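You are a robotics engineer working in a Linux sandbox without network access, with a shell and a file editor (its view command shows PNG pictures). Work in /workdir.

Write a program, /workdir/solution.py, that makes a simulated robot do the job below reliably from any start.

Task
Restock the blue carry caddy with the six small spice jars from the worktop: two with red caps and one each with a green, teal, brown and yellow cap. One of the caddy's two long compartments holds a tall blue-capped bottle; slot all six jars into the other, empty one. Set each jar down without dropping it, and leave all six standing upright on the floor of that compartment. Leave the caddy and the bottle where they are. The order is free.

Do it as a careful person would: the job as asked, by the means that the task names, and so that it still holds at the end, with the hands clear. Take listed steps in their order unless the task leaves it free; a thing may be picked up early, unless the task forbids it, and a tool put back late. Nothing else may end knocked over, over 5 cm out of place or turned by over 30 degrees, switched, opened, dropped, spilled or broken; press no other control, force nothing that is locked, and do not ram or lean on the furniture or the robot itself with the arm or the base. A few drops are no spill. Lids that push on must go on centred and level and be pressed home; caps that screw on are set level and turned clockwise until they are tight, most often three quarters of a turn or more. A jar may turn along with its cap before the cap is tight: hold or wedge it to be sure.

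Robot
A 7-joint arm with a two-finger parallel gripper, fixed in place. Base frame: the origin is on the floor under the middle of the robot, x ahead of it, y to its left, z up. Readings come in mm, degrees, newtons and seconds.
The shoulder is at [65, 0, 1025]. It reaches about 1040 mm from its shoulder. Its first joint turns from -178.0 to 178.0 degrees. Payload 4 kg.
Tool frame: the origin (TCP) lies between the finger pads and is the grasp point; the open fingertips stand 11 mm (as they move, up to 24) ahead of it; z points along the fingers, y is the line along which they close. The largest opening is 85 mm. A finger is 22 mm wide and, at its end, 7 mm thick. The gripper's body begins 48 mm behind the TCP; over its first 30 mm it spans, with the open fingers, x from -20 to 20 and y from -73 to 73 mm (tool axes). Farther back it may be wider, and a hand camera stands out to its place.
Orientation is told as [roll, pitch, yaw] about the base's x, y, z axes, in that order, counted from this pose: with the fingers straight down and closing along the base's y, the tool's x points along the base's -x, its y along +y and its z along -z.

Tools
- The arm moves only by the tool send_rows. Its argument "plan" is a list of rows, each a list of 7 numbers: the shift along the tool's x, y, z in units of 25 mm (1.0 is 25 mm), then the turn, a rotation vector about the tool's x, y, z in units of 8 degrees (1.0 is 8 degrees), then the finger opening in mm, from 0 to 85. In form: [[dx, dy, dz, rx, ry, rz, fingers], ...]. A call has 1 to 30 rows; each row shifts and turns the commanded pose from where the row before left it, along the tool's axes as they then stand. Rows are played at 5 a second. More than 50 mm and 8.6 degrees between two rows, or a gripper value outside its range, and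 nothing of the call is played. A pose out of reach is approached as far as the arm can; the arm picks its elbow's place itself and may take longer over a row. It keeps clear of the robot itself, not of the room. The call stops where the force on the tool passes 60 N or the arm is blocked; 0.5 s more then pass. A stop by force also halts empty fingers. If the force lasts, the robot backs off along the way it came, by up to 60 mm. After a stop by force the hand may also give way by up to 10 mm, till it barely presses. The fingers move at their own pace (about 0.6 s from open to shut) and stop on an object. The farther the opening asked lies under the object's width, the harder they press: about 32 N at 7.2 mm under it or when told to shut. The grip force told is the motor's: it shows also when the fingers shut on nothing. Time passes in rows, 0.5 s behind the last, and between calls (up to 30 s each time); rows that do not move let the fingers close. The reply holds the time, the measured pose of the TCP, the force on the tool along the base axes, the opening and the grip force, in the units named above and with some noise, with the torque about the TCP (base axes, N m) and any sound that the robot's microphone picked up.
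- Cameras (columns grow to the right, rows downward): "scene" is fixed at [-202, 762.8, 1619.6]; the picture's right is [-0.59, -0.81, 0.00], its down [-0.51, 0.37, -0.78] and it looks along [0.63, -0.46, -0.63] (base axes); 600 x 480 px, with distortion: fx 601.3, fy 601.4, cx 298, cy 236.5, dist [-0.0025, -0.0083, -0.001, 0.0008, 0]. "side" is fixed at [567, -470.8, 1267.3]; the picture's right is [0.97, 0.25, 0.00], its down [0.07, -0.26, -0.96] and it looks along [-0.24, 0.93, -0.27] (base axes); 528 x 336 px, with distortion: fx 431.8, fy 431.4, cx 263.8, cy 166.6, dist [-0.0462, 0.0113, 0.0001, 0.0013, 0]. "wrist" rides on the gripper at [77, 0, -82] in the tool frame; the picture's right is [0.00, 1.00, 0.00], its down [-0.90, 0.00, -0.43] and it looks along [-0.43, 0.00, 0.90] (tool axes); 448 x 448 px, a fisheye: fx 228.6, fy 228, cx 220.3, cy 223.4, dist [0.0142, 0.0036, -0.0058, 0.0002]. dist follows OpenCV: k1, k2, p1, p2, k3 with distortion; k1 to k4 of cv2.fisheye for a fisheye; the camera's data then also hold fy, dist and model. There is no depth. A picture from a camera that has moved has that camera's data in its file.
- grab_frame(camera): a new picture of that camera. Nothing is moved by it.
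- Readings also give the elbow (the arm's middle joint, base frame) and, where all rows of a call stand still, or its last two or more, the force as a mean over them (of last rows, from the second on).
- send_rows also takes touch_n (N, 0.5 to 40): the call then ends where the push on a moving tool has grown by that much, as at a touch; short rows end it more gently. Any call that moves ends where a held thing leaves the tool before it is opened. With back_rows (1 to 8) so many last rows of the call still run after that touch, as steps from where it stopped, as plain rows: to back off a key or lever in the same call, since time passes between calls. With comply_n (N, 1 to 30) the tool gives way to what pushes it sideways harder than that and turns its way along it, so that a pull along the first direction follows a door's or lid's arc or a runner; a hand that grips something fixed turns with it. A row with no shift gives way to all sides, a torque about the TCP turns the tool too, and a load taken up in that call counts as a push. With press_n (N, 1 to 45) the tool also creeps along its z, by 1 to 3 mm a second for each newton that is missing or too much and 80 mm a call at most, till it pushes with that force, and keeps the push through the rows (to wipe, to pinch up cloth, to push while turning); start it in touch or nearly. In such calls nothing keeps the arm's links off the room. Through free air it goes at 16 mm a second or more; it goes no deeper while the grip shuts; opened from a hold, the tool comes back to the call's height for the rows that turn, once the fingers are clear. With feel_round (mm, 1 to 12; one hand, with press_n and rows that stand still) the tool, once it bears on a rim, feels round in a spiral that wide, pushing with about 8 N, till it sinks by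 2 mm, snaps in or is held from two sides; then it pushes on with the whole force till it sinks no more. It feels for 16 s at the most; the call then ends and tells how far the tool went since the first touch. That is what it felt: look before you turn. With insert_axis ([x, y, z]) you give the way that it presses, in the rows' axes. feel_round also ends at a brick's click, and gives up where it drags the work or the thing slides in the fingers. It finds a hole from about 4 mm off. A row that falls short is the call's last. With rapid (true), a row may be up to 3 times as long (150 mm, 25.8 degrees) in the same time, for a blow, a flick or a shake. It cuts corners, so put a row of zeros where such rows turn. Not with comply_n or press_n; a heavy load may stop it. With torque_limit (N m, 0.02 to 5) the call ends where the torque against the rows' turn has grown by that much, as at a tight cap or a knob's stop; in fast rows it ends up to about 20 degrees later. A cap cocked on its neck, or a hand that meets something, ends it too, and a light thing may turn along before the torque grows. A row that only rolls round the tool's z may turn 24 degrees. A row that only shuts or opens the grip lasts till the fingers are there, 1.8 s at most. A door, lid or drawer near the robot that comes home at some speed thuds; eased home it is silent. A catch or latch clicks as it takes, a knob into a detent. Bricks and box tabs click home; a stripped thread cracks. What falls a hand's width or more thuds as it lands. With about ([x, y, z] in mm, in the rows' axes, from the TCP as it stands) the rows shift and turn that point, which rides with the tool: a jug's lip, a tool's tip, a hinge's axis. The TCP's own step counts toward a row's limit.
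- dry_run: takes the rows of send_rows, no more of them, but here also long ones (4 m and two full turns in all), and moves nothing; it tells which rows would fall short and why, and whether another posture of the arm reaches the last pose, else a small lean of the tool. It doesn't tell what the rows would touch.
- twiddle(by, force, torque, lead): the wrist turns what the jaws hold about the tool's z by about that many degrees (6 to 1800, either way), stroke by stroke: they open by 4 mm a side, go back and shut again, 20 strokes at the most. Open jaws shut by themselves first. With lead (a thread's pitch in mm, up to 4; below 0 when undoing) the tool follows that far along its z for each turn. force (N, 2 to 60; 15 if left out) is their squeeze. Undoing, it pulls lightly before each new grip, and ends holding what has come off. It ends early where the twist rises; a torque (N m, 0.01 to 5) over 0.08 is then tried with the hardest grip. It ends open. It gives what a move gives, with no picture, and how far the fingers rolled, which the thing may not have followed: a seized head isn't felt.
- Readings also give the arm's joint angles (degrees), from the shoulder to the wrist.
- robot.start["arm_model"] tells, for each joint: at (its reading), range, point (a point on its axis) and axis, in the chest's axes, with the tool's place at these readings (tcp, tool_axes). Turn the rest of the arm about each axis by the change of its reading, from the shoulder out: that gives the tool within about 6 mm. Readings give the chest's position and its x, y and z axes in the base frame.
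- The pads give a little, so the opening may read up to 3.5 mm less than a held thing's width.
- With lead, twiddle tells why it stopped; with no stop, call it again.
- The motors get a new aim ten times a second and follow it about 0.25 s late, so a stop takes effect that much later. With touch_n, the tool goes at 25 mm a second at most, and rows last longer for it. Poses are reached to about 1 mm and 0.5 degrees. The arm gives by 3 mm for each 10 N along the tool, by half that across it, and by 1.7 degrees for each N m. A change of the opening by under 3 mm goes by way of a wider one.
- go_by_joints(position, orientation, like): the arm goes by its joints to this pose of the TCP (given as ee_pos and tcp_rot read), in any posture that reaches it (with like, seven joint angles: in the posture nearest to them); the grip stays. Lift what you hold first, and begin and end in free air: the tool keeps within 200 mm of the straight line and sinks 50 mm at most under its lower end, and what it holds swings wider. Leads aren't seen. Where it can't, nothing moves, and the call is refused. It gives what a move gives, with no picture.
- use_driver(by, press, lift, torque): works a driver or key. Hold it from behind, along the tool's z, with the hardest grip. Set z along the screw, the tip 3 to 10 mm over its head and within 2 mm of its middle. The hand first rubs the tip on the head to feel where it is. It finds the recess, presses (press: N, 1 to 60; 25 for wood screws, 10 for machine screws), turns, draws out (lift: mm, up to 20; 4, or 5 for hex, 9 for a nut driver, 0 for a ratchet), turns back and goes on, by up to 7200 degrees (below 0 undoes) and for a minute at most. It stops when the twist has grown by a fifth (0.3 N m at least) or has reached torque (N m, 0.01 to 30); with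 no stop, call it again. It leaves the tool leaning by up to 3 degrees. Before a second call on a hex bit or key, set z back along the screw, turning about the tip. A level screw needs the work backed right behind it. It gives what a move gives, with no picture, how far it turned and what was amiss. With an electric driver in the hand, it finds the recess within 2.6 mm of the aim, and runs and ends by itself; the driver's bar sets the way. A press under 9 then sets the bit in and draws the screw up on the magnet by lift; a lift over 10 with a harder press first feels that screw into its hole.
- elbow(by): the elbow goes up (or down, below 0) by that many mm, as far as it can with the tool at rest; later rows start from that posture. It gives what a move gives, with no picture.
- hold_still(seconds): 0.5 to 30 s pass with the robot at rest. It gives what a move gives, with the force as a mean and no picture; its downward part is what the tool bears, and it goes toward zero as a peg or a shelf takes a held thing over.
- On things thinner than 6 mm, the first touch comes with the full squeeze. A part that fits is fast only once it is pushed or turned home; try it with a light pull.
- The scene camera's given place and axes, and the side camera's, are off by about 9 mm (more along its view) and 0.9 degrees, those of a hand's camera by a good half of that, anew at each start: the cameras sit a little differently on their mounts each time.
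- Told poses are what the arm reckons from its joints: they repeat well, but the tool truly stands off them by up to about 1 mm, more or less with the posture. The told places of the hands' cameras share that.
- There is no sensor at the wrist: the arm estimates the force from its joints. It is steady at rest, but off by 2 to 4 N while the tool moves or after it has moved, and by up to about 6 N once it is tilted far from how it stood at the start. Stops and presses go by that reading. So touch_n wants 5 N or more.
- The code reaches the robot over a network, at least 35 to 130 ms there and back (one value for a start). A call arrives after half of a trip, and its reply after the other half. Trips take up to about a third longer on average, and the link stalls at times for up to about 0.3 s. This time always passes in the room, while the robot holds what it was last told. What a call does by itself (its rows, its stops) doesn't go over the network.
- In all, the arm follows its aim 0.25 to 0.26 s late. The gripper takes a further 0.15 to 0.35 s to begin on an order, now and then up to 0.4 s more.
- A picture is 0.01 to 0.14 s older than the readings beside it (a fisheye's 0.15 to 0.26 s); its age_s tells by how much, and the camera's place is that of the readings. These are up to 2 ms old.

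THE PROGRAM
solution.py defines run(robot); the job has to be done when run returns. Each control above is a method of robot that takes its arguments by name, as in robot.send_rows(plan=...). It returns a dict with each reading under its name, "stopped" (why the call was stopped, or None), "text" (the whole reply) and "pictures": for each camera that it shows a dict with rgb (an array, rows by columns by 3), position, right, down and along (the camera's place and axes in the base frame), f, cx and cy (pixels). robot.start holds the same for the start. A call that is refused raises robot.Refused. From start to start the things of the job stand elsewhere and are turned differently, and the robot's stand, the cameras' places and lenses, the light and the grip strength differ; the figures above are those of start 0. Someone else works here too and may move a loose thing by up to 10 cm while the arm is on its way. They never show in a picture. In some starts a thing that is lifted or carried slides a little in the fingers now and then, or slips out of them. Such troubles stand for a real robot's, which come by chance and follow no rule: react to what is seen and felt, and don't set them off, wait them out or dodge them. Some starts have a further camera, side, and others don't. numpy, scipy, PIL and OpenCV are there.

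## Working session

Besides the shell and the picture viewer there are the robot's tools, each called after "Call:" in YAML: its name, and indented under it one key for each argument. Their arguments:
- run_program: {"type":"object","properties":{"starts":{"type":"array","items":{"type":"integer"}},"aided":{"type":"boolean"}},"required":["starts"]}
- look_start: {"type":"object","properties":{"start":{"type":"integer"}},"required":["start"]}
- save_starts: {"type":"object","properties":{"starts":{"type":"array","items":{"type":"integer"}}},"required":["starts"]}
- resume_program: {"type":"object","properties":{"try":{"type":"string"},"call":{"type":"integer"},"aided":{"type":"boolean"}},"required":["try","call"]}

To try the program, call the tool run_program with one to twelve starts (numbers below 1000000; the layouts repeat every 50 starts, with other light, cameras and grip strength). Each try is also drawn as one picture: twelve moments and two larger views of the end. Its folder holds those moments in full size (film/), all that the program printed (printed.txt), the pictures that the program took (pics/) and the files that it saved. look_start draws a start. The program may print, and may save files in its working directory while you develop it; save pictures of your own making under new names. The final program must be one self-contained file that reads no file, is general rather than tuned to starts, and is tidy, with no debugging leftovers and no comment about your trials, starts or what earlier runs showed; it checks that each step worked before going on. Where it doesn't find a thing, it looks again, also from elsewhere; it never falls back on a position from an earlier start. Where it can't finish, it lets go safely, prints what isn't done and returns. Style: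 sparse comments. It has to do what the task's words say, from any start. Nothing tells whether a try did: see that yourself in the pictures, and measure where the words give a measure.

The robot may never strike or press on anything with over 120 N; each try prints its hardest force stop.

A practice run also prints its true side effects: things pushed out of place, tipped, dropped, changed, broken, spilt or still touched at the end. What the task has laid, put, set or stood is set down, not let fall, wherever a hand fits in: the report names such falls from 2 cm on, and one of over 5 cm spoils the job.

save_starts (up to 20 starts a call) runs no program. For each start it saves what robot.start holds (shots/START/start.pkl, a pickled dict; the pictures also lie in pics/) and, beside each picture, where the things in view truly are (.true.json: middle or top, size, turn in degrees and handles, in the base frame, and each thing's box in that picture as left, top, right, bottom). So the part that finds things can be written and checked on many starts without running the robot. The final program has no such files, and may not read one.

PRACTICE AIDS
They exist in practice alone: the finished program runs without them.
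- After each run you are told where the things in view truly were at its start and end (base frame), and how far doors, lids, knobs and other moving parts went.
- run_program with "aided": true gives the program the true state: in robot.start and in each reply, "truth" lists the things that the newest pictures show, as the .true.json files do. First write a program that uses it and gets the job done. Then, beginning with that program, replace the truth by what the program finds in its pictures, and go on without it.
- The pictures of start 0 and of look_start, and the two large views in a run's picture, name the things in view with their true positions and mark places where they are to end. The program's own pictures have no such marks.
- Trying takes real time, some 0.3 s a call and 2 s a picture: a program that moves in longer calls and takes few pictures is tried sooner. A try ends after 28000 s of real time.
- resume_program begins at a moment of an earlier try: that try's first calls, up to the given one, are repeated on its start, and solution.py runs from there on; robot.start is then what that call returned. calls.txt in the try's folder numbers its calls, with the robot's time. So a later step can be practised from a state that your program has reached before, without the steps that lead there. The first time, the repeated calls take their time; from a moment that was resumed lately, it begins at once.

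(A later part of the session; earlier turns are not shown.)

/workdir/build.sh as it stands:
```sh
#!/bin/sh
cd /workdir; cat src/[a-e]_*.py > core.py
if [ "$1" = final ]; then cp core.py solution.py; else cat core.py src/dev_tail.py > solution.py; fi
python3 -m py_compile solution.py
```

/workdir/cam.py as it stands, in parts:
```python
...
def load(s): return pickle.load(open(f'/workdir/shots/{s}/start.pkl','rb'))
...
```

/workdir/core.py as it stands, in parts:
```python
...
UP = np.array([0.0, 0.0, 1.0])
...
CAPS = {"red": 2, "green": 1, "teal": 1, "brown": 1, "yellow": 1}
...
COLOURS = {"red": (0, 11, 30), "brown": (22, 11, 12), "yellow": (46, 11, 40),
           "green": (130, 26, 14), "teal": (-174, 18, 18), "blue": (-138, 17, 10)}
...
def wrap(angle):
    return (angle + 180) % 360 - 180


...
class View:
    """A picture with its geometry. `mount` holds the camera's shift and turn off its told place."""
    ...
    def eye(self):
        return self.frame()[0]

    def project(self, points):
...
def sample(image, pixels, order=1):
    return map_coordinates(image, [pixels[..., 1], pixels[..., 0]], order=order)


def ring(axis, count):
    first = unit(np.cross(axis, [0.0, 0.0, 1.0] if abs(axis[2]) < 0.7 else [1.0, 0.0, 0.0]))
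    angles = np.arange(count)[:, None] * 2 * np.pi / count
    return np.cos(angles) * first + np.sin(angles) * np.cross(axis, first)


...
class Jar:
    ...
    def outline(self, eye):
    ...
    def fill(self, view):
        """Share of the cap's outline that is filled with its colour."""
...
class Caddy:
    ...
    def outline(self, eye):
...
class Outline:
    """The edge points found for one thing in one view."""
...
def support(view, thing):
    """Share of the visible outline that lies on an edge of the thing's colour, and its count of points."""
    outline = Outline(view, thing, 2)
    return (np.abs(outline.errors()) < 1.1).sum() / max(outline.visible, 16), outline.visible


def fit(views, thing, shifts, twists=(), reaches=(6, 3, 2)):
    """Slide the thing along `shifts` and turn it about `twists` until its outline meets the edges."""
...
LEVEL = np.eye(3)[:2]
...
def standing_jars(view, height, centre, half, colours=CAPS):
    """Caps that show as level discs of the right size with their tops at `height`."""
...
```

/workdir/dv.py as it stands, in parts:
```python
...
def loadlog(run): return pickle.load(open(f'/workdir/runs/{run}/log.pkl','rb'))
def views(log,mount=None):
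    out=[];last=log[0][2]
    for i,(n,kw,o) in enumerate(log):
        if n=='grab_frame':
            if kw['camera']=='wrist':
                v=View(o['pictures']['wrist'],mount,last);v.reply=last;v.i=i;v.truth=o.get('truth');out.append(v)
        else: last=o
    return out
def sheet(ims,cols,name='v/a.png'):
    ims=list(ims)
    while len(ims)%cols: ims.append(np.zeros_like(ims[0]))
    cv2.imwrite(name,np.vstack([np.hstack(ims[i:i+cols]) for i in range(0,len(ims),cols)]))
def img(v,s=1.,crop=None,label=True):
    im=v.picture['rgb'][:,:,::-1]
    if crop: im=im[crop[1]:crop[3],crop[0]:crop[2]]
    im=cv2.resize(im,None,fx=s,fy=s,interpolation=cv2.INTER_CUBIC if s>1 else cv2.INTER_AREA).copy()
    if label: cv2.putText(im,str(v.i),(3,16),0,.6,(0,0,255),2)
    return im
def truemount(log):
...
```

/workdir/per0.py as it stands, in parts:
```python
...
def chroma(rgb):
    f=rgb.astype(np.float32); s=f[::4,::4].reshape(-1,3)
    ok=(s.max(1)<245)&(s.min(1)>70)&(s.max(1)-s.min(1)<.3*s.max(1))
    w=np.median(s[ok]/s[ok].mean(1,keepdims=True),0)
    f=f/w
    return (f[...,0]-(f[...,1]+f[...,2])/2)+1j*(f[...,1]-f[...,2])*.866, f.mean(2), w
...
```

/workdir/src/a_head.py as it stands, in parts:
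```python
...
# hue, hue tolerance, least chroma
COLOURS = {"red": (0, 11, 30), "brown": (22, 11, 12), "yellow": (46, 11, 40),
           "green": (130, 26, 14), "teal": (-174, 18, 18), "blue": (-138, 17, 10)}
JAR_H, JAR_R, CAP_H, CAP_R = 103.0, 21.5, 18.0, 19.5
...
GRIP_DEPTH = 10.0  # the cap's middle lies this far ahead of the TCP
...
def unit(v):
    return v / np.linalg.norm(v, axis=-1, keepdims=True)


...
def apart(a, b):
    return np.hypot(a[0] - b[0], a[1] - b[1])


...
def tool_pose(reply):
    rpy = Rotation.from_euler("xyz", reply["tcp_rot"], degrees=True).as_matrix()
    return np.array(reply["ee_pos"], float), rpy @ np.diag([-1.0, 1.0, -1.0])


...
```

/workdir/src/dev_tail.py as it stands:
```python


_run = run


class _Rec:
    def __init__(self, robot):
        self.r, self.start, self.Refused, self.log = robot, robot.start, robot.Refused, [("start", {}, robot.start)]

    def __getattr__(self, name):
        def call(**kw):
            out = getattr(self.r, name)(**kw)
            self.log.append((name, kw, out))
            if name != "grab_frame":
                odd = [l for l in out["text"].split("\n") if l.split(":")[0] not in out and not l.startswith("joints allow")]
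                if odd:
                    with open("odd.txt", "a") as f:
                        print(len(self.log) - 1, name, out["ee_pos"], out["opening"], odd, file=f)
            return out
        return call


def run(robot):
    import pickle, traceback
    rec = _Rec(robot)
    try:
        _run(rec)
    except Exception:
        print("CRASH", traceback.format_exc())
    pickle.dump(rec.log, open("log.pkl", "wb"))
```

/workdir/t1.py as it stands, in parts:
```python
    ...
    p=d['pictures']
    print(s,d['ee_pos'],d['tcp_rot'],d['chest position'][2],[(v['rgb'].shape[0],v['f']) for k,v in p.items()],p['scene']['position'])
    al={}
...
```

Call:
run_program:
  starts: [21,22,23,24,25,26,27,28,29,30]

```text
start 21: the program ran to its end; ended at 223 s after 124 calls; force stops 0; side effects: none; picture: runs/009_start21/film.png
truly, at the start (base frame, mm): spice jar middle [419.0, 237.0, 960.0], turned -140.0 degrees; spice jar middle [294.0, 303.0, 960.0], turned 89.0 degrees; spice jar middle [336.0, 441.0, 960.0], turned 126.0 degrees; spice jar middle [469.0, 429.0, 960.0], turned -112.0 degrees; spice jar middle [219.0, 581.0, 960.0], turned -46.0 degrees; spice jar middle [367.0, 539.0, 960.0], turned 138.0 degrees; lid middle [419.0, 237.0, 1004.0], turned -140.0 degrees; carry caddy middle [686.0, 163.0, 1015.0], turned 45.0 degrees; lid middle [727.0, 122.0, 1141.0], turned -45.0 degrees; vinegar bottle middle [727.0, 122.0, 1030.0], turned -45.0 degrees; lid middle [294.0, 303.0, 1004.0], turned 89.0 degrees; lid middle [469.0, 429.0, 1004.0], turned -112.0 degrees; grind nut of the pepper mill middle [606.0, 394.0, 941.0], turned to 135.0 degrees (shut 0.0, open 270.0); lid middle [336.0, 441.0, 1004.0], turned 126.0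 degrees; head of the pepper mill middle [629.0, 418.0, 941.0], turned to -0.0 degrees (shut 0.0, open 360.0)
truly, at the end (base frame, mm): spice jar middle [597.0, 181.0, 964.0], turned -162.0 degrees; spice jar middle [545.0, 129.0, 964.0], turned 172.0 degrees; spice jar middle [599.0, 129.0, 964.0], turned 67.0 degrees; spice jar middle [661.0, 191.0, 964.0], turned 159.0 degrees; spice jar middle [692.0, 244.0, 964.0], turned -122.0 degrees; spice jar middle [740.0, 283.0, 964.0], turned 70.0 degrees; lid middle [727.0, 122.0, 1141.0], turned -45.0 degrees; lid middle [661.0, 191.0, 1008.0], turned 159.0 degrees; lid middle [599.0, 129.0, 1008.0], turned 67.0 degrees; lid middle [597.0, 181.0, 1008.0], turned -162.0 degrees; vinegar bottle middle [727.0, 122.0, 1030.0], turned -45.0 degrees; lid middle [692.0, 244.0, 1008.0], turned -122.0 degrees; lid middle [545.0, 129.0, 1008.0], turned 172.0 degrees; carry caddy middle [686.0, 163.0, 1015.0], turned 45.0 degrees; lid middle [740.0, 283.0, 1008.0], turned 70.0 degrees; grind nut of the pepper mill middle [606.0, 394.0, 941.0], turned to 135.0 degrees (shut 0.0, open 270.0)
truly, parts that move: grind nut of the pepper mill turns from 0 (shut) to 270 (open) degrees: 135 at the start, 135 to 135 on the way, 135 at the end; head of the pepper mill turns from 0 (shut) to 360 (open) degrees: -0 at the start, -0 to -0 on the way, -0 at the end; base unit drawer slides from 0 (shut) to 475 (open) mm: 0 at the start, 0 to 0 on the way, 0 at the end; second top base unit drawer slides from 0 (shut) to 475 (open) mm: 0 at the start, 0 to 0 on the way, 0 at the end
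found 6 jars and the caddy at [688. 163. 908.]

start 22: the program ran to its end; ended at 222 s after 124 calls; force stops 0; side effects: none; picture: runs/009_start22/film.png
truly, at the start (base frame, mm): spice jar middle [503.0, 292.0, 960.0], turned -86.0 degrees; caddy top [644.0, 204.0, 914.0], turned 45.0 degrees; spice jar middle [405.0, 492.0, 960.0], turned -4.0 degrees; spice jar middle [333.0, 521.0, 960.0], turned 130.0 degrees; spice jar middle [397.0, 337.0, 960.0], turned 42.0 degrees; spice jar middle [255.0, 422.0, 960.0], turned -133.0 degrees; spice jar middle [300.0, 369.0, 960.0], turned -151.0 degrees; lid middle [503.0, 292.0, 1004.0], turned -86.0 degrees; lid middle [397.0, 337.0, 1004.0], turned 42.0 degrees; lid middle [727.0, 122.0, 1141.0], turned -45.0 degrees; carry caddy middle [686.0, 163.0, 1015.0], turned 45.0 degrees; vinegar bottle middle [727.0, 122.0, 1030.0], turned -45.0 degrees; lid middle [300.0, 369.0, 1004.0], turned -151.0 degrees; lid middle [255.0, 422.0, 1004.0], turned -133.0 degrees; grind nut of the pepper mill middle [606.0, 394.0, 941.0], turned to 135.0 degrees (shut 0.0, open 270.0); lid middle [405.0, 492.0, 1004.0], turned -4.0 degrees
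truly, at the end (base frame, mm): spice jar middle [658.0, 190.0, 964.0], turned -110.0 degrees; spice jar middle [738.0, 283.0, 964.0], turned -134.0 degrees; spice jar middle [690.0, 243.0, 964.0], turned 66.0 degrees; spice jar middle [596.0, 128.0, 964.0], turned 10.0 degrees; spice jar middle [595.0, 181.0, 964.0], turned 46.0 degrees; spice jar middle [544.0, 128.0, 964.0], turned 167.0 degrees; lid middle [727.0, 122.0, 1141.0], turned -45.0 degrees; lid middle [658.0, 190.0, 1008.0], turned -110.0 degrees; lid middle [596.0, 128.0, 1008.0], turned 10.0 degrees; lid middle [595.0, 181.0, 1008.0], turned 46.0 degrees; lid middle [690.0, 243.0, 1008.0], turned 66.0 degrees; vinegar bottle middle [727.0, 122.0, 1030.0], turned -45.0 degrees; lid middle [544.0, 128.0, 1008.0], turned 167.0 degrees; carry caddy middle [686.0, 163.0, 1015.0], turned 45.0 degrees; lid middle [738.0, 283.0, 1008.0], turned -134.0 degrees; grind nut of the pepper mill middle [606.0, 394.0, 941.0], turned to 135.0 degrees (shut 0.0, open 270.0)
truly, parts that move: grind nut of the pepper mill turns from 0 (shut) to 270 (open) degrees: 135 at the start, 135 to 135 on the way, 135 at the end; head of the pepper mill turns from 0 (shut) to 360 (open) degrees: -0 at the start, -0 to -0 on the way, -0 at the end; base unit drawer slides from 0 (shut) to 475 (open) mm: 0 at the start, 0 to 0 on the way, 0 at the end; second top base unit drawer slides from 0 (shut) to 475 (open) mm: 0 at the start, 0 to 0 on the way, 0 at the end
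found 6 jars and the caddy at [686. 162. 908.]

start 23: the program ran to its end; ended at 228 s after 124 calls; force stops 0; side effects: none; picture: runs/009_start23/film.png
truly, at the start (base frame, mm): spice jar middle [343.0, 313.0, 960.0], turned -123.0 degrees; caddy top [538.0, 240.0, 914.0], turned 45.0 degrees; spice jar middle [394.0, 417.0, 960.0], turned 138.0 degrees; spice jar middle [125.0, 450.0, 960.0], turned 18.0 degrees; spice jar middle [319.0, 513.0, 960.0], turned -152.0 degrees; spice jar middle [244.0, 394.0, 960.0], turned -68.0 degrees; spice jar middle [196.0, 333.0, 960.0], turned -83.0 degrees; lid middle [621.0, 157.0, 1141.0], turned -45.0 degrees; lid middle [343.0, 313.0, 1004.0], turned -123.0 degrees; vinegar bottle middle [621.0, 157.0, 1030.0], turned -45.0 degrees; carry caddy middle [580.0, 198.0, 1015.0], turned 45.0 degrees; lid middle [196.0, 333.0, 1004.0], turned -83.0 degrees; lid middle [244.0, 394.0, 1004.0], turned -68.0 degrees; lid middle [394.0, 417.0, 1004.0], turned 138.0 degrees; grind nut of the pepper mill middle [500.0, 429.0, 941.0], turned to 135.0 degrees (shut 0.0, open 270.0)
truly, at the end (base frame, mm): spice jar middle [489.0, 217.0, 964.0], turned -77.0 degrees; spice jar middle [583.0, 280.0, 964.0], turned 99.0 degrees; spice jar middle [552.0, 227.0, 964.0], turned -31.0 degrees; spice jar middle [632.0, 318.0, 964.0], turned 128.0 degrees; spice jar middle [491.0, 163.0, 964.0], turned 113.0 degrees; spice jar middle [436.0, 165.0, 964.0], turned -15.0 degrees; lid middle [621.0, 157.0, 1141.0], turned -45.0 degrees; lid middle [552.0, 227.0, 1008.0], turned -31.0 degrees; lid middle [491.0, 163.0, 1008.0], turned 113.0 degrees; lid middle [489.0, 217.0, 1008.0], turned -77.0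 degrees; vinegar bottle middle [621.0, 157.0, 1030.0], turned -45.0 degrees; lid middle [583.0, 280.0, 1008.0], turned 99.0 degrees; lid middle [436.0, 165.0, 1008.0], turned -15.0 degrees; carry caddy middle [580.0, 198.0, 1015.0], turned 45.0 degrees; lid middle [632.0, 318.0, 1008.0], turned 128.0 degrees; grind nut of the pepper mill middle [500.0, 429.0, 941.0], turned to 135.0 degrees (shut 0.0, open 270.0)
truly, parts that move: grind nut of the pepper mill turns from 0 (shut) to 270 (open) degrees: 135 at the start, 135 to 135 on the way, 135 at the end; head of the pepper mill turns from 0 (shut) to 360 (open) degrees: -0 at the start, -0 to -0 on the way, -0 at the end; base unit drawer slides from 0 (shut) to 475 (open) mm: 0 at the start, 0 to 0 on the way, 0 at the end; second top base unit drawer slides from 0 (shut) to 475 (open) mm: 0 at the start, 0 to 0 on the way, 0 at the end
found 6 jars and the caddy at [580. 198. 910.]

start 24: the program ran to its end; ended at 216 s after 124 calls; force stops 0; side effects: none; picture: runs/009_start24/film.png
truly, at the start (base frame, mm): spice jar middle [503.0, 381.0, 960.0], turned -135.0 degrees; spice jar middle [415.0, 260.0, 960.0], turned -124.0 degrees; spice jar middle [385.0, 370.0, 960.0], turned -40.0 degrees; spice jar middle [532.0, 323.0, 960.0], turned 39.0 degrees; spice jar middle [282.0, 417.0, 960.0], turned 14.0 degrees; spice jar middle [224.0, 586.0, 960.0], turned -36.0 degrees; lid middle [415.0, 260.0, 1004.0], turned -124.0 degrees; lid middle [532.0, 323.0, 1004.0], turned 39.0 degrees; lid middle [385.0, 370.0, 1004.0], turned -40.0 degrees; lid middle [727.0, 192.0, 1141.0], turned -45.0 degrees; lid middle [503.0, 381.0, 1004.0], turned -135.0 degrees; lid middle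 [282.0, 417.0, 1004.0], turned 14.0 degrees; carry caddy middle [686.0, 234.0, 1015.0], turned 45.0 degrees; vinegar bottle middle [727.0, 192.0, 1030.0], turned -45.0 degrees
truly, at the end (base frame, mm): spice jar middle [688.0, 314.0, 964.0], turned 113.0 degrees; spice jar middle [542.0, 198.0, 964.0], turned -145.0 degrees; spice jar middle [596.0, 197.0, 964.0], turned -76.0 degrees; spice jar middle [659.0, 259.0, 964.0], turned 43.0 degrees; spice jar middle [594.0, 252.0, 964.0], turned -52.0 degrees; spice jar middle [736.0, 352.0, 964.0], turned -120.0 degrees; lid middle [727.0, 192.0, 1141.0], turned -45.0 degrees; lid middle [596.0, 197.0, 1008.0], turned -76.0 degrees; lid middle [659.0, 259.0, 1008.0], turned 43.0 degrees; lid middle [594.0, 252.0, 1008.0], turned -52.0 degrees; lid middle [542.0, 198.0, 1008.0], turned -145.0 degrees; vinegar bottle middle [727.0, 192.0, 1030.0], turned -45.0 degrees; lid middle [688.0, 314.0, 1008.0], turned 113.0 degrees; carry caddy middle [686.0, 234.0, 1015.0], turned 45.0 degrees; lid middle [736.0, 352.0, 1008.0], turned -120.0 degrees; grind nut of the pepper mill middle [606.0, 465.0, 941.0], turned to 135.0 degrees (shut 0.0, open 270.0)
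truly, parts that move: grind nut of the pepper mill turns from 0 (shut) to 270 (open) degrees: 135 at the start, 135 to 135 on the way, 135 at the end; head of the pepper mill turns from 0 (shut) to 360 (open) degrees: -0 at the start, -0 to -0 on the way, -0 at the end; base unit drawer slides from 0 (shut) to 475 (open) mm: 0 at the start, 0 to 0 on the way, 0 at the end
found 6 jars and the caddy at [685. 233. 909.]

start 25: the program ran to its end; ended at 130 s after 71 calls; force stops 0; side effects: none; picture: runs/009_start25/film.png
truly, at the start (base frame, mm): spice jar middle [431.0, 427.0, 960.0], turned -145.0 degrees; caddy top [574.0, 204.0, 914.0], turned 45.0 degrees; spice jar middle [429.0, 316.0, 960.0], turned -125.0 degrees; spice jar middle [220.0, 310.0, 960.0], turned -86.0 degrees; spice jar middle [339.0, 367.0, 960.0], turned 118.0 degrees; spice jar middle [72.0, 472.0, 960.0], turned 50.0 degrees; spice jar middle [311.0, 451.0, 960.0], turned 54.0 degrees; lid middle [429.0, 316.0, 1004.0], turned -125.0 degrees; lid middle [339.0, 367.0, 1004.0], turned 118.0 degrees; lid middle [220.0, 310.0, 1004.0], turned -86.0 degrees; lid middle [431.0, 427.0, 1004.0], turned -145.0 degrees; carry caddy middle [615.0, 163.0, 1015.0], turned 45.0 degrees; vinegar bottle middle [657.0, 122.0, 1030.0], turned -45.0 degrees; lid middle [311.0, 451.0, 1004.0], turned 54.0 degrees; grind nut of the pepper mill middle [535.0, 394.0, 941.0], turned to 135.0 degrees (shut 0.0, open 270.0); head of the pepper mill middle [559.0, 418.0, 941.0], turned to -0.0 degrees (shut 0.0, open 360.0)
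truly, at the end (base frame, mm): spice jar middle [668.0, 284.0, 964.0], turned 153.0 degrees; caddy top [574.0, 204.0, 914.0], turned 45.0 degrees; spice jar middle [590.0, 191.0, 964.0], turned -146.0 degrees; spice jar middle [220.0, 310.0, 960.0], turned -86.0 degrees; spice jar middle [339.0, 367.0, 960.0], turned 118.0 degrees; spice jar middle [72.0, 472.0, 960.0], turned 50.0 degrees; spice jar middle [620.0, 244.0, 964.0], turned -37.0 degrees; lid middle [72.0, 472.0, 1004.0], turned 50.0 degrees; lid middle [220.0, 310.0, 1004.0], turned -86.0 degrees; lid middle [339.0, 367.0, 1004.0], turned 118.0 degrees
truly, parts that move: grind nut of the pepper mill turns from 0 (shut) to 270 (open) degrees: 135 at the start, 135 to 135 on the way, 135 at the end; head of the pepper mill turns from 0 (shut) to 360 (open) degrees: -0 at the start, -0 to -0 on the way, -0 at the end; base unit drawer slides from 0 (shut) to 475 (open) mm: 0 at the start, 0 to 0 on the way, 0 at the end; second top base unit drawer slides from 0 (shut) to 475 (open) mm: 0 at the start, 0 to 0 on the way, 0 at the end
found 6 jars and the caddy at [616. 164. 908.]
not done: the yellow jar is not in sight

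start 26: the program ran to its end; ended at 218 s after 124 calls; force stops 0; side effects: none; picture: runs/009_start26/film.png
truly, at the start (base frame, mm): spice jar middle [430.0, 327.0, 960.0], turned -178.0 degrees; caddy top [609.0, 240.0, 914.0], turned 45.0 degrees; spice jar middle [290.0, 313.0, 960.0], turned -10.0 degrees; spice jar middle [499.0, 371.0, 960.0], turned 59.0 degrees; spice jar middle [220.0, 482.0, 960.0], turned 118.0 degrees; spice jar middle [195.0, 414.0, 960.0], turned -50.0 degrees; spice jar middle [347.0, 417.0, 960.0], turned 48.0 degrees; lid middle [290.0, 313.0, 1004.0], turned -10.0 degrees; lid middle [430.0, 327.0, 1004.0], turned -178.0 degrees; lid middle [692.0, 157.0, 1141.0], turned -45.0 degrees; lid middle [499.0, 371.0, 1004.0], turned 59.0 degrees; lid middle [347.0, 417.0, 1004.0], turned 48.0 degrees; carry caddy middle [650.0, 198.0, 1015.0], turned 45.0 degrees; vinegar bottle middle [692.0, 157.0, 1030.0], turned -45.0 degrees; lid middle [195.0, 414.0, 1004.0], turned -50.0 degrees; lid middle [220.0, 482.0, 1004.0], turned 118.0 degrees
truly, at the end (base frame, mm): spice jar middle [562.0, 165.0, 964.0], turned 150.0 degrees; spice jar middle [508.0, 163.0, 964.0], turned 68.0 degrees; spice jar middle [703.0, 318.0, 964.0], turned 15.0 degrees; spice jar middle [654.0, 279.0, 964.0], turned 79.0 degrees; spice jar middle [559.0, 218.0, 964.0], turned -31.0 degrees; spice jar middle [623.0, 226.0, 964.0], turned 7.0 degrees; lid middle [692.0, 157.0, 1141.0], turned -45.0 degrees; lid middle [623.0, 226.0, 1008.0], turned 7.0 degrees; lid middle [562.0, 165.0, 1008.0], turned 150.0 degrees; lid middle [559.0, 218.0, 1008.0], turned -31.0 degrees; vinegar bottle middle [692.0, 157.0, 1030.0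], turned -45.0 degrees; lid middle [654.0, 279.0, 1008.0], turned 79.0 degrees; lid middle [508.0, 163.0, 1008.0], turned 68.0 degrees; carry caddy middle [650.0, 198.0, 1015.0], turned 45.0 degrees; lid middle [703.0, 318.0, 1008.0], turned 15.0 degrees; grind nut of the pepper mill middle [571.0, 430.0, 941.0], turned to 135.0 degrees (shut 0.0, open 270.0)
truly, parts that move: grind nut of the pepper mill turns from 0 (shut) to 270 (open) degrees: 135 at the start, 135 to 135 on the way, 135 at the end; head of the pepper mill turns from 0 (shut) to 360 (open) degrees: -0 at the start, -0 to -0 on the way, -0 at the end; base unit drawer slides from 0 (shut) to 475 (open) mm: 0 at the start, 0 to 0 on the way, 0 at the end; second top base unit drawer slides from 0 (shut) to 475 (open) mm: 0 at the start, 0 to 0 on the way, 0 at the end
found 6 jars and the caddy at [651. 198. 909.]

start 27: the program ran to its end; ended at 234 s after 124 calls; force stops 0; side effects: none; picture: runs/009_start27/film.png
truly, at the start (base frame, mm): spice jar middle [281.0, 244.0, 960.0], turned 119.0 degrees; spice jar middle [288.0, 433.0, 960.0], turned -148.0 degrees; spice jar middle [397.0, 465.0, 960.0], turned 45.0 degrees; spice jar middle [141.0, 429.0, 960.0], turned 92.0 degrees; spice jar middle [317.0, 325.0, 960.0], turned 45.0 degrees; spice jar middle [143.0, 627.0, 960.0], turned -146.0 degrees; lid middle [281.0, 244.0, 1004.0], turned 119.0 degrees; lid middle [317.0, 325.0, 1004.0], turned 45.0 degrees; lid middle [288.0, 433.0, 1004.0], turned -148.0 degrees; lid middle [141.0, 429.0, 1004.0], turned 92.0 degrees; lid middle [397.0, 465.0, 1004.0], turned 45.0 degrees; grind nut of the pepper mill middle [535.0, 394.0, 941.0], turned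 to 135.0 degrees (shut 0.0, open 270.0); lid middle [143.0, 627.0, 1004.0], turned -146.0 degrees; head of the pepper mill middle [559.0, 418.0, 941.0], turned to -0.0 degrees (shut 0.0, open 360.0); carry caddy middle [615.0, 163.0, 1015.0], turned 45.0 degrees; lid middle [657.0, 122.0, 1141.0], turned -45.0 degrees
truly, at the end (base frame, mm): spice jar middle [472.0, 130.0, 964.0], turned -39.0 degrees; spice jar middle [588.0, 191.0, 964.0], turned 169.0 degrees; spice jar middle [619.0, 244.0, 964.0], turned -8.0 degrees; spice jar middle [526.0, 130.0, 964.0], turned 35.0 degrees; spice jar middle [524.0, 183.0, 964.0], turned 82.0 degrees; spice jar middle [667.0, 283.0, 964.0], turned 120.0 degrees; lid middle [657.0, 122.0, 1141.0], turned -45.0 degrees; lid middle [588.0, 191.0, 1008.0], turned 169.0 degrees; lid middle [526.0, 130.0, 1008.0], turned 35.0 degrees; lid middle [524.0, 183.0, 1008.0], turned 82.0 degrees; vinegar bottle middle [657.0, 122.0, 1030.0], turned -45.0 degrees; lid middle [619.0, 244.0, 1008.0], turned -8.0 degrees; lid middle [472.0, 130.0, 1008.0], turned -39.0 degrees; carry caddy middle [615.0, 163.0, 1015.0], turned 45.0 degrees; lid middle [667.0, 283.0, 1008.0], turned 120.0 degrees; grind nut of the pepper mill middle [535.0, 394.0, 941.0], turned to 135.0 degrees (shut 0.0, open 270.0)
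truly, parts that move: grind nut of the pepper mill turns from 0 (shut) to 270 (open) degrees: 135 at the start, 135 to 135 on the way, 135 at the end; head of the pepper mill turns from 0 (shut) to 360 (open) degrees: -0 at the start, -0 to -0 on the way, -0 at the end; base unit drawer slides from 0 (shut) to 475 (open) mm: 0 at the start, 0 to 0 on the way, 0 at the end; second top base unit drawer slides from 0 (shut) to 475 (open) mm: 0 at the start, 0 to 0 on the way, 0 at the end
found 6 jars and the caddy at [616. 164. 908.]

start 28: the program ran to its end; ended at 218 s after 124 calls; force stops 0; side effects: none; picture: runs/009_start28/film.png
truly, at the start (base frame, mm): spice jar middle [348.0, 202.0, 960.0], turned -12.0 degrees; spice jar middle [397.0, 334.0, 960.0], turned 60.0 degrees; spice jar middle [176.0, 581.0, 960.0], turned -103.0 degrees; spice jar middle [337.0, 429.0, 960.0], turned 92.0 degrees; spice jar middle [221.0, 441.0, 960.0], turned -33.0 degrees; spice jar middle [441.0, 387.0, 960.0], turned 50.0 degrees; lid middle [348.0, 202.0, 1004.0], turned -12.0 degrees; lid middle [397.0, 334.0, 1004.0], turned 60.0 degrees; lid middle [441.0, 387.0, 1004.0], turned 50.0 degrees; lid middle [337.0, 429.0, 1004.0], turned 91.0 degrees; carry caddy middle [615.0, 163.0, 1015.0], turned 45.0 degrees; grind nut of the pepper mill middle [535.0, 394.0, 941.0], turned to 135.0 degrees (shut 0.0, open 270.0); lid middle [221.0, 441.0, 1004.0], turned -33.0 degrees; lid middle [657.0, 121.0, 1141.0], turned -45.0 degrees; head of the pepper mill middle [559.0, 417.0, 941.0], turned to -0.0 degrees (shut 0.0, open 360.0); vinegar bottle middle [657.0, 121.0, 1030.0], turned -45.0 degrees
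truly, at the end (base frame, mm): spice jar middle [473.0, 129.0, 964.0], turned 90.0 degrees; spice jar middle [528.0, 128.0, 964.0], turned 31.0 degrees; spice jar middle [667.0, 283.0, 964.0], turned 166.0 degrees; spice jar middle [590.0, 190.0, 964.0], turned 46.0 degrees; spice jar middle [525.0, 182.0, 964.0], turned -14.0 degrees; spice jar middle [621.0, 244.0, 964.0], turned -3.0 degrees; lid middle [657.0, 121.0, 1141.0], turned -45.0 degrees; lid middle [590.0, 190.0, 1008.0], turned 46.0 degrees; lid middle [528.0, 128.0, 1008.0], turned 31.0 degrees; lid middle [525.0, 182.0, 1008.0], turned -14.0 degrees; vinegar bottle middle [657.0, 121.0, 1030.0], turned -45.0 degrees; lid middle [621.0, 244.0, 1008.0], turned -3.0 degrees; lid middle [473.0, 129.0, 1008.0], turned 90.0 degrees; carry caddy middle [615.0, 163.0, 1015.0], turned 45.0 degrees; lid middle [667.0, 283.0, 1008.0], turned 166.0 degrees; grind nut of the pepper mill middle [535.0, 394.0, 941.0], turned to 135.0 degrees (shut 0.0, open 270.0)
truly, parts that move: grind nut of the pepper mill turns from 0 (shut) to 270 (open) degrees: 135 at the start, 135 to 135 on the way, 135 at the end; head of the pepper mill turns from 0 (shut) to 360 (open) degrees: -0 at the start, -0 to -0 on the way, -0 at the end
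found 6 jars and the caddy at [616. 163. 910.]

start 29: the program ran to its end; ended at 224 s after 124 calls; force stops 0; side effects: none; picture: runs/009_start29/film.png
truly, at the start (base frame, mm): spice jar middle [415.0, 233.0, 960.0], turned 57.0 degrees; caddy top [609.0, 169.0, 914.0], turned 45.0 degrees; spice jar middle [531.0, 248.0, 960.0], turned -134.0 degrees; spice jar middle [442.0, 373.0, 960.0], turned 62.0 degrees; spice jar middle [301.0, 248.0, 960.0], turned -173.0 degrees; spice jar middle [373.0, 416.0, 960.0], turned -10.0 degrees; spice jar middle [259.0, 516.0, 960.0], turned -28.0 degrees; lid middle [301.0, 248.0, 1004.0], turned -173.0 degrees; lid middle [259.0, 516.0, 1004.0], turned -28.0 degrees; lid middle [373.0, 416.0, 1004.0], turned -10.0 degrees; lid middle [415.0, 233.0, 1004.0], turned 57.0 degrees; lid middle [442.0, 373.0, 1004.0], turned 62.0 degrees; lid middle [531.0, 248.0, 1004.0], turned -134.0 degrees; base unit drawer middle [380.0, 450.0, 780.0], slid to 0.0 (shut 0.0, open 475.0); grind nut of the pepper mill middle [571.0, 359.0, 941.0], turned to 135.0 degrees (shut 0.0, open 270.0)
truly, at the end (base frame, mm): spice jar middle [559.0, 146.0, 964.0], turned 115.0 degrees; caddy top [609.0, 169.0, 914.0], turned 45.0 degrees; spice jar middle [623.0, 155.0, 964.0], turned -131.0 degrees; spice jar middle [655.0, 208.0, 964.0], turned 75.0 degrees; spice jar middle [506.0, 93.0, 964.0], turned -86.0 degrees; spice jar middle [561.0, 95.0, 964.0], turned -60.0 degrees; spice jar middle [702.0, 247.0, 964.0], turned -107.0 degrees; lid middle [692.0, 86.0, 1141.0], turned -45.0 degrees; lid middle [623.0, 155.0, 1008.0], turned -131.0 degrees; lid middle [559.0, 146.0, 1008.0], turned 115.0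 degrees; lid middle [561.0, 95.0, 1008.0], turned -60.0 degrees; lid middle [655.0, 208.0, 1008.0], turned 75.0 degrees; vinegar bottle middle [692.0, 86.0, 1030.0], turned -45.0 degrees; lid middle [506.0, 93.0, 1008.0], turned -86.0 degrees; carry caddy middle [651.0, 127.0, 1015.0], turned 45.0 degrees; lid middle [702.0, 247.0, 1008.0], turned -107.0 degrees
truly, parts that move: base unit drawer slides from 0 (shut) to 475 (open) mm: 0 at the start, 0 to 0 on the way, 0 at the end; grind nut of the pepper mill turns from 0 (shut) to 270 (open) degrees: 135 at the start, 135 to 135 on the way, 135 at the end; head of the pepper mill turns from 0 (shut) to 360 (open) degrees: -0 at the start, -0 to -0 on the way, -0 at the end
found 6 jars and the caddy at [651. 128. 909.]

start 30: the program ran to its end; ended at 232 s after 127 calls; force stops 0; side effects: none; picture: runs/009_start30/film.png
truly, at the start (base frame, mm): spice jar middle [423.0, 301.0, 960.0], turned -85.0 degrees; caddy top [609.0, 169.0, 914.0], turned 45.0 degrees; spice jar middle [374.0, 470.0, 960.0], turned -43.0 degrees; spice jar middle [363.0, 163.0, 960.0], turned -106.0 degrees; spice jar middle [239.0, 291.0, 960.0], turned 82.0 degrees; spice jar middle [418.0, 406.0, 960.0], turned 15.0 degrees; spice jar middle [309.0, 425.0, 960.0], turned 128.0 degrees; lid middle [363.0, 163.0, 1004.0], turned -106.0 degrees; lid middle [423.0, 301.0, 1004.0], turned -85.0 degrees; lid middle [239.0, 291.0, 1004.0], turned 82.0 degrees; lid middle [692.0, 86.0, 1141.0], turned -45.0 degrees; carry caddy middle [650.0, 128.0, 1015.0], turned 45.0 degrees; vinegar bottle middle [692.0, 86.0, 1030.0], turned -45.0 degrees; lid middle [418.0, 406.0, 1004.0], turned 15.0 degrees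; lid middle [309.0, 425.0, 1004.0], turned 128.0 degrees; grind nut of the pepper mill middle [571.0, 359.0, 941.0], turned to 135.0 degrees (shut 0.0, open 270.0)
truly, at the end (base frame, mm): spice jar middle [564.0, 92.0, 964.0], turned -107.0 degrees; spice jar middle [704.0, 247.0, 964.0], turned -86.0 degrees; spice jar middle [561.0, 146.0, 964.0], turned 47.0 degrees; spice jar middle [510.0, 94.0, 964.0], turned -84.0 degrees; spice jar middle [657.0, 210.0, 964.0], turned -37.0 degrees; spice jar middle [625.0, 154.0, 964.0], turned 83.0 degrees; lid middle [692.0, 86.0, 1141.0], turned -45.0 degrees; lid middle [625.0, 154.0, 1008.0], turned 83.0 degrees; lid middle [561.0, 146.0, 1008.0], turned 47.0 degrees; lid middle [564.0, 92.0, 1008.0], turned -107.0 degrees; vinegar bottle middle [692.0, 86.0, 1030.0], turned -45.0 degrees; lid middle [657.0, 210.0, 1008.0], turned -37.0 degrees; lid middle [510.0, 94.0, 1008.0], turned -84.0 degrees; carry caddy middle [651.0, 128.0, 1015.0], turned 45.0 degrees; lid middle [704.0, 247.0, 1008.0], turned -86.0 degrees; grind nut of the pepper mill middle [571.0, 359.0, 941.0], turned to 135.0 degrees (shut 0.0, open 270.0)
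truly, parts that move: grind nut of the pepper mill turns from 0 (shut) to 270 (open) degrees: 135 at the start, 135 to 135 on the way, 135 at the end; head of the pepper mill turns from 0 (shut) to 360 (open) degrees: -0 at the start, -0 to -0 on the way, -0 at the end; base unit drawer slides from 0 (shut) to 475 (open) mm: 0 at the start, 0 to 0 on the way, 0 at the end
found 6 jars and the caddy at [652. 128. 909.]
```

```bash
cd /workdir && cat runs/009_start*/odd.txt 2>/dev/null | head; cat > t13.py <<'E'
from dv import *
ims=[]
log=loadlog('009_start25')
m,js,c=truemount(log)
print(m.round(2)); 
for j in js: print(j.colour,j.top.round(1))
V=views(log,m)
j=[j for j in js if j.colour=='yellow'][0]
for v in V[-3:-1]:
    f=fit([v],j,LEVEL)
    fr=fit([v],f,np.eye(3),reaches=(3,))
    print(v.i,j.top.round(1),f.top.round(1),f.support,f.fill(v),(fr.top-f.top).round(1),np.linalg.norm(v.eye-f.top))
    px=np.clip(v.project(f.top).astype(int),40,400)
    cr=(px[0]-40,px[1]-40,px[0]+40,px[1]+40)
    im=img(v,5.6,cr)
    o=Outline(v,f,2)
    for p in o.pixels: cv2.circle(im,tuple(((p-cr[:2]+.5)*5.6).astype(int)),1,(0,255,0),-1)
    for p in v.project(f.outline(v.eye)[0]): cv2.circle(im,tuple(((p-cr[:2]+.5)*5.6).astype(int)),1,(255,0,0),-1)
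    ims+= [img(v),im]
    print(v.picture['rgb'][px[1],px[0]], np.degrees(np.angle(v.chroma[px[1],px[0]])),abs(v.chroma[px[1],px[0]]))
sheet(ims,2)
E
python3 t13.py
```

```text
[-1.91 -0.36  8.05 -0.17  0.02  0.27]
red [ 430.8  428.5 1011. ]
red [ 310.6  452.3 1011. ]
yellow [  70.3  473.1 1011. ]
brown [ 339.   368.7 1011. ]
green [ 429.1  317.6 1011. ]
teal [ 220.3  310.  1011. ]
68 [  70.3  473.1 1011. ] [  70.3  473.1 1011. ] 0.0 0.0 [0. 0. 0.] 651.8037241305492
[50 48 48] -119.14611 3.9053533
70 [  70.3  473.1 1011. ] [  71.8  473.1 1011. ] 0.9583333333333334 0.44795227 [-0.  -0.   1.6] 248.5211038934019
[255 240  77] 57.4299 158.55219
```

View /workdir/v/a.png

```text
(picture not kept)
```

```bash
cd /workdir && ls runs | tr '\n' ' ' && cat > t14.py <<'E'
from dv import *
import glob,os
out={c:[] for c in CAPS}
for d in sorted(glob.glob('runs/00[6-9]_*')):
    run=d.split('/')[1]
    log=loadlog(run)
    f=f'v/c_{run}.pkl'
    if not os.path.exists(f): pickle.dump(truemount(log),open(f,'wb'))
    m,js,c=pickle.load(open(f,'rb'))
    V=views(log,m)
    for v in V:
        if v.reply['opening']<42: continue
        for j in js:
            if np.linalg.norm(j.top-v.eye)>450: continue
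            s,n=support(v,j)
            if n<44 or s<0.7: continue
            px=v.project(j.top+ring(UP,12)*10)
            ch=sample(v.chroma,px).mean(); li=sample(v.light,px).mean()
            out[j.colour].append((wrap(np.degrees(np.angle(ch))-COLOURS[j.colour][0])+COLOURS[j.colour][0],abs(ch),abs(ch)/li,j.fill(v)))
for c,a in out.items():
    a=np.array(a);print(c,len(a),COLOURS[c])
    for k,n in enumerate(('hue','chroma','sat','fill')): print('  ',n,np.percentile(a[:,k],[0,1,5,50,95,99,100]).round(2))
E
time python3 t14.py
```

```text
002_start1 004_start0 005_start0 005_start11 005_start13 005_start6 006_start13 007_start0 007_start1 007_start2 007_start3 007_start4 007_start5 007_start6 007_start7 008_start10 008_start11 008_start12 008_start14 008_start15 008_start16 008_start17 008_start18 008_start19 008_start20 008_start8 008_start9 009_start21 009_start22 009_start23 009_start24 009_start25 009_start26 009_start27 009_start28 009_start29 009_start30 red 382 (0, 11, 30)
   hue [-13.61  -3.32  -1.48   0.91   1.53   1.89   4.23]
   chroma [ 45.45  60.76  79.65 110.6  137.81 149.21 151.2 ]
   sat [0.27 0.4  0.75 1.43 1.56 1.59 1.64]
   fill [0.64 0.99 1.   1.   1.   1.   1.  ]
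green 199 (130, 26, 14)
   hue [120.77 121.83 123.55 125.84 134.86 158.36 168.89]
   chroma [16.15 21.94 32.56 48.75 63.4  70.99 80.27]
   sat [0.1  0.16 0.27 0.68 0.74 0.76 0.77]
   fill [0.5  0.55 0.97 1.   1.   1.   1.  ]
teal 175 (-174, 18, 18)
   hue [-176.66 -176.24 -175.97 -174.97 -172.44 -168.42 -165.71]
   chroma [ 27.74  34.94  53.9   74.02  93.01 103.35 106.47]
   sat [0.18 0.22 0.44 0.84 0.9  0.92 0.93]
   fill [0.85 0.98 1.   1.   1.   1.   1.  ]
brown 184 (22, 11, 12)
   hue [-27.    -3.29  14.04  22.53  23.7   24.12  24.4 ]
   chroma [10.26 14.94 26.07 41.29 49.59 53.87 59.13]
   sat [0.07 0.09 0.22 0.57 0.63 0.65 0.65]
   fill [0.4  0.42 0.91 1.   1.   1.   1.  ]
yellow 163 (46, 11, 40)
   hue [40.28 41.25 43.97 46.02 48.65 52.69 62.4 ]
   chroma [ 93.42  98.72 114.95 147.55 170.25 175.57 186.19]
   sat [0.54 0.56 0.76 1.06 1.12 1.13 1.13]
   fill [0.37 0.99 1.   1.   1.   1.   1.  ]
real	2m24.050s
user	2m39.780s
sys	0m1.002s
```

```bash
cd /workdir && sed -i 's/"yellow": (46, 11, 40),/"yellow": (50, 16, 40),/; s/"green": (130, 26, 14)/"green": (132, 30, 12)/' src/a_head.py && ./build.sh && cat > t15.py <<'E'
from dv import *
import glob,os,cam
P=np.array([cam.load(s)['chest position'] for s in range(40)]);print(P.min(0),P.max(0))
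print(list(cam.load(0).keys()))
rows=[]
for d in sorted(glob.glob('runs/00[7-9]_*'))[::2]:
    run=d.split('/')[1]
    log=loadlog(run)
    m,js,c=pickle.load(open(f'v/c_{run}.pkl','rb'))
    V=[v for v in views(log,m) if v.reply['opening']<42]
    for k,v in enumerate(V):
        p,a=tool_pose(v.reply)
        w=View(v.picture,m)
        top=p+GRIP_DEPTH*a[:,2]+CAP_H/2*UP
        if k%4==0: col=min(js,key=lambda j:apart(j.top,top)).colour
        f=fit([w],Jar(col,top),a.T[[0,2]],(),(12,6,3,2))
        g=fit([w],Jar(col,top+8*UP),a.T[[0,2]],(),(12,6,3,2))
        d=f.top-top
        hz=unit(a[:,0]*[1,1,0])
        if k%4==0: ref=d
        rows.append((k%4,np.degrees(np.arccos(-a[2,2])),d@hz,d[2],(d-ref)@hz,(d-ref)[2],f.support,np.linalg.norm(g.top-f.top),list(CAPS).index(col)))
A=np.array(rows);np.set_printoptions(suppress=True,linewidth=150)
for k in range(3):
    B=A[A[:,0]==k];print(k,len(B))
    for i,n in ((2,'x'),(3,'z'),(4,'dx'),(5,'dz'),(6,'sup'),(7,'conv')): print('  ',n,np.percentile(B[:,i],[0,1,5,50,95,99,100]).round(2))
print(A[(A[:,0]<3)&((abs(A[:,3])>3.5)|(A[:,6]<.6)|(A[:,7]>2))].round(1))
E
time python3 t15.py
```

```text
[-2.0000e-01 -3.0000e-01  1.0245e+03] [1.000e-01 2.000e-01 1.025e+03]
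['stopped', 'text', 'clock', 'ee_pos', 'tcp_rot', 'wrist_force', 'ft_torque', 'opening', 'grasp_force', 'joint angles', 'elbow', 'chest position', 'chest axes', 'pictures', 'arm_model']
0 87
   x [-2.56 -2.41 -1.57 -0.14  0.82  1.22  1.42]
   z [-6.82 -6.33 -4.73 -0.81  2.6   2.77  2.77]
   dx [0. 0. 0. 0. 0. 0. 0.]
   dz [0. 0. 0. 0. 0. 0. 0.]
   sup [0.   0.18 0.3  0.48 0.77 0.86 0.9 ]
   conv [0.   0.   0.   0.06 0.51 8.04 8.32]
1 87
   x [-2.87 -2.71 -1.63 -0.27  0.87  1.28  1.3 ]
   z [-7.62 -6.91 -4.65 -0.6   2.6   3.48  5.  ]
   dx [-1.69 -1.18 -0.79 -0.03  0.54  1.15  1.2 ]
   dz [-3.6  -2.7  -2.14 -0.11  2.45  2.96  3.31]
   sup [0.   0.2  0.29 0.48 0.76 0.86 0.9 ]
   conv [0.   0.   0.   0.08 1.25 5.19 8.  ]
2 87
   x [-2.56 -2.5  -2.05 -0.27  0.93  1.76  2.06]
   z [-5.67 -4.29 -3.11 -0.64  2.87  4.52  4.62]
   dx [-3.1  -2.49 -1.75 -0.09  1.05  1.66  2.01]
   dz [-3.54 -3.52 -2.37  0.42  2.68  4.22  5.04]
   sup [0.   0.23 0.3  0.46 0.72 0.79 0.81]
   conv [0.   0.   0.01 0.07 2.59 7.22 8.26]
[[ 0.  40.2  0.8 ...  0.2  0.1  0. ]
 [ 1.  40.2  0.9 ...  0.3  0.2  0. ]
 [ 2.  40.1  1.  ...  0.3  0.   0. ]
 ...
 [ 0.   0.3  1.4 ...  0.4  0.1  0. ]
 [ 0.  10.1  0.8 ...  0.6  8.3  3. ]
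 [ 2.   9.9  2.1 ...  0.4  6.8  3. ]]
real	0m32.141s
user	0m31.499s
sys	0m0.526s
```

```bash
cd /workdir && cat > t16.py <<'E'
from dv import *
import glob
T=[];F=[]
for d in sorted(glob.glob('runs/00[7-9]_*'))[::2]:
    run=d.split('/')[1]
    log=loadlog(run)
    m,js,c=pickle.load(open(f'v/c_{run}.pkl','rb'))
    V=views(log,m)[:6]
    S=[j for v in V for j in standing_jars(v,js[0].top[2],v.eye,450)]
    best={}
    for jar in S:
        same=[j for j in S if j.colour==jar.colour and apart(j.top,jar.top)<22]
        if len(same)>1:
            shown=sum(support(v,jar)[1]>40 for v in V)
            w=sum(j.support-.5 for j in same)/max(shown,len(same),3)
            t=min(js,key=lambda j:apart(j.top,jar.top))
            if apart(t.top,jar.top)<22 and t.colour==jar.colour: best[id(t)]=max(best.get(id(t),0),w)
            else: F.append((round(w,2),jar.colour,run,jar.top.round().tolist()))
    T+=list(best.values())
print(np.percentile(T,[0,1,5,50,100]).round(2)); print(sorted(F)[::-1][:10])
E
time python3 t16.py
```

```text
[0.23 0.32 0.4  0.49 0.5 ]
[(np.float64(0.33), 'red', '007_start4', [362.0, 183.0, 1011.0]), (np.float64(0.33), 'red', '007_start4', [362.0, 183.0, 1011.0]), (np.float64(0.27), 'red', '008_start10', [1094.0, 443.0, 1013.0]), (np.float64(0.27), 'red', '008_start10', [1090.0, 443.0, 1013.0]), (np.float64(0.26), 'red', '009_start25', [1062.0, 485.0, 1011.0]), (np.float64(0.26), 'red', '009_start25', [1062.0, 484.0, 1011.0]), (np.float64(0.26), 'red', '009_start23', [1025.0, 513.0, 1013.0]), (np.float64(0.26), 'red', '009_start23', [1022.0, 515.0, 1013.0]), (np.float64(0.26), 'red', '008_start8', [1094.0, 584.0, 1012.0]), (np.float64(0.26), 'red', '008_start8', [1089.0, 587.0, 1012.0])]
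real	0m39.567s
user	0m38.641s
sys	0m0.635s
```

```bash
cd /workdir && cat > t17.py <<'E'
from dv import *
ims=[]
for run in ['007_start4','008_start10']:
    log=loadlog(run)
    m,js,c=pickle.load(open(f'v/c_{run}.pkl','rb'))
    print([(j.colour,j.top.round().tolist()) for j in js])
    V=[v for v in views(log,m) if v.reply['opening']<42]
    for v in V[::4]:
        p,a=tool_pose(v.reply)
        w=View(v.picture,m);w.i=v.i
        top=p+GRIP_DEPTH*a[:,2]+CAP_H/2*UP
        col=max(CAPS,key=lambda c:Jar(c,top).fill(w))
        f=fit([w],Jar(col,top),a.T[[0,2]],(),(12,6,3,2))
        cr=(165,225,285,345);s=3.5
        im=img(w,s,cr)
        o=Outline(w,f,3)
        for q in o.pixels: cv2.circle(im,tuple(((q-cr[:2]+.5)*s).astype(int)),1,(0,255,0),-1)
        for q in w.project(Jar(col,top).outline(w.eye)[0]): cv2.circle(im,tuple(((q-cr[:2]+.5)*s).astype(int)),1,(255,255,255),-1)
        cv2.putText(im,f'{(f.top-top).round(1)} {f.support:.2f}',(40,16),0,.5,(0,255,255),1)
        ims.append(im)
sheet(ims,4)
E
python3 t17.py
```

```text
[('yellow', [156.0, 538.0, 1011.0]), ('teal', [413.0, 278.0, 1011.0]), ('green', [348.0, 338.0, 1011.0]), ('red', [192.0, 425.0, 1011.0]), ('brown', [277.0, 482.0, 1011.0])]
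[('red', [404.0, 185.0, 1013.0]), ('red', [208.0, 546.0, 1013.0]), ('teal', [213.0, 383.0, 1013.0]), ('green', [452.0, 360.0, 1013.0]), ('yellow', [299.0, 541.0, 1013.0]), ('brown', [497.0, 282.0, 1013.0])]
```

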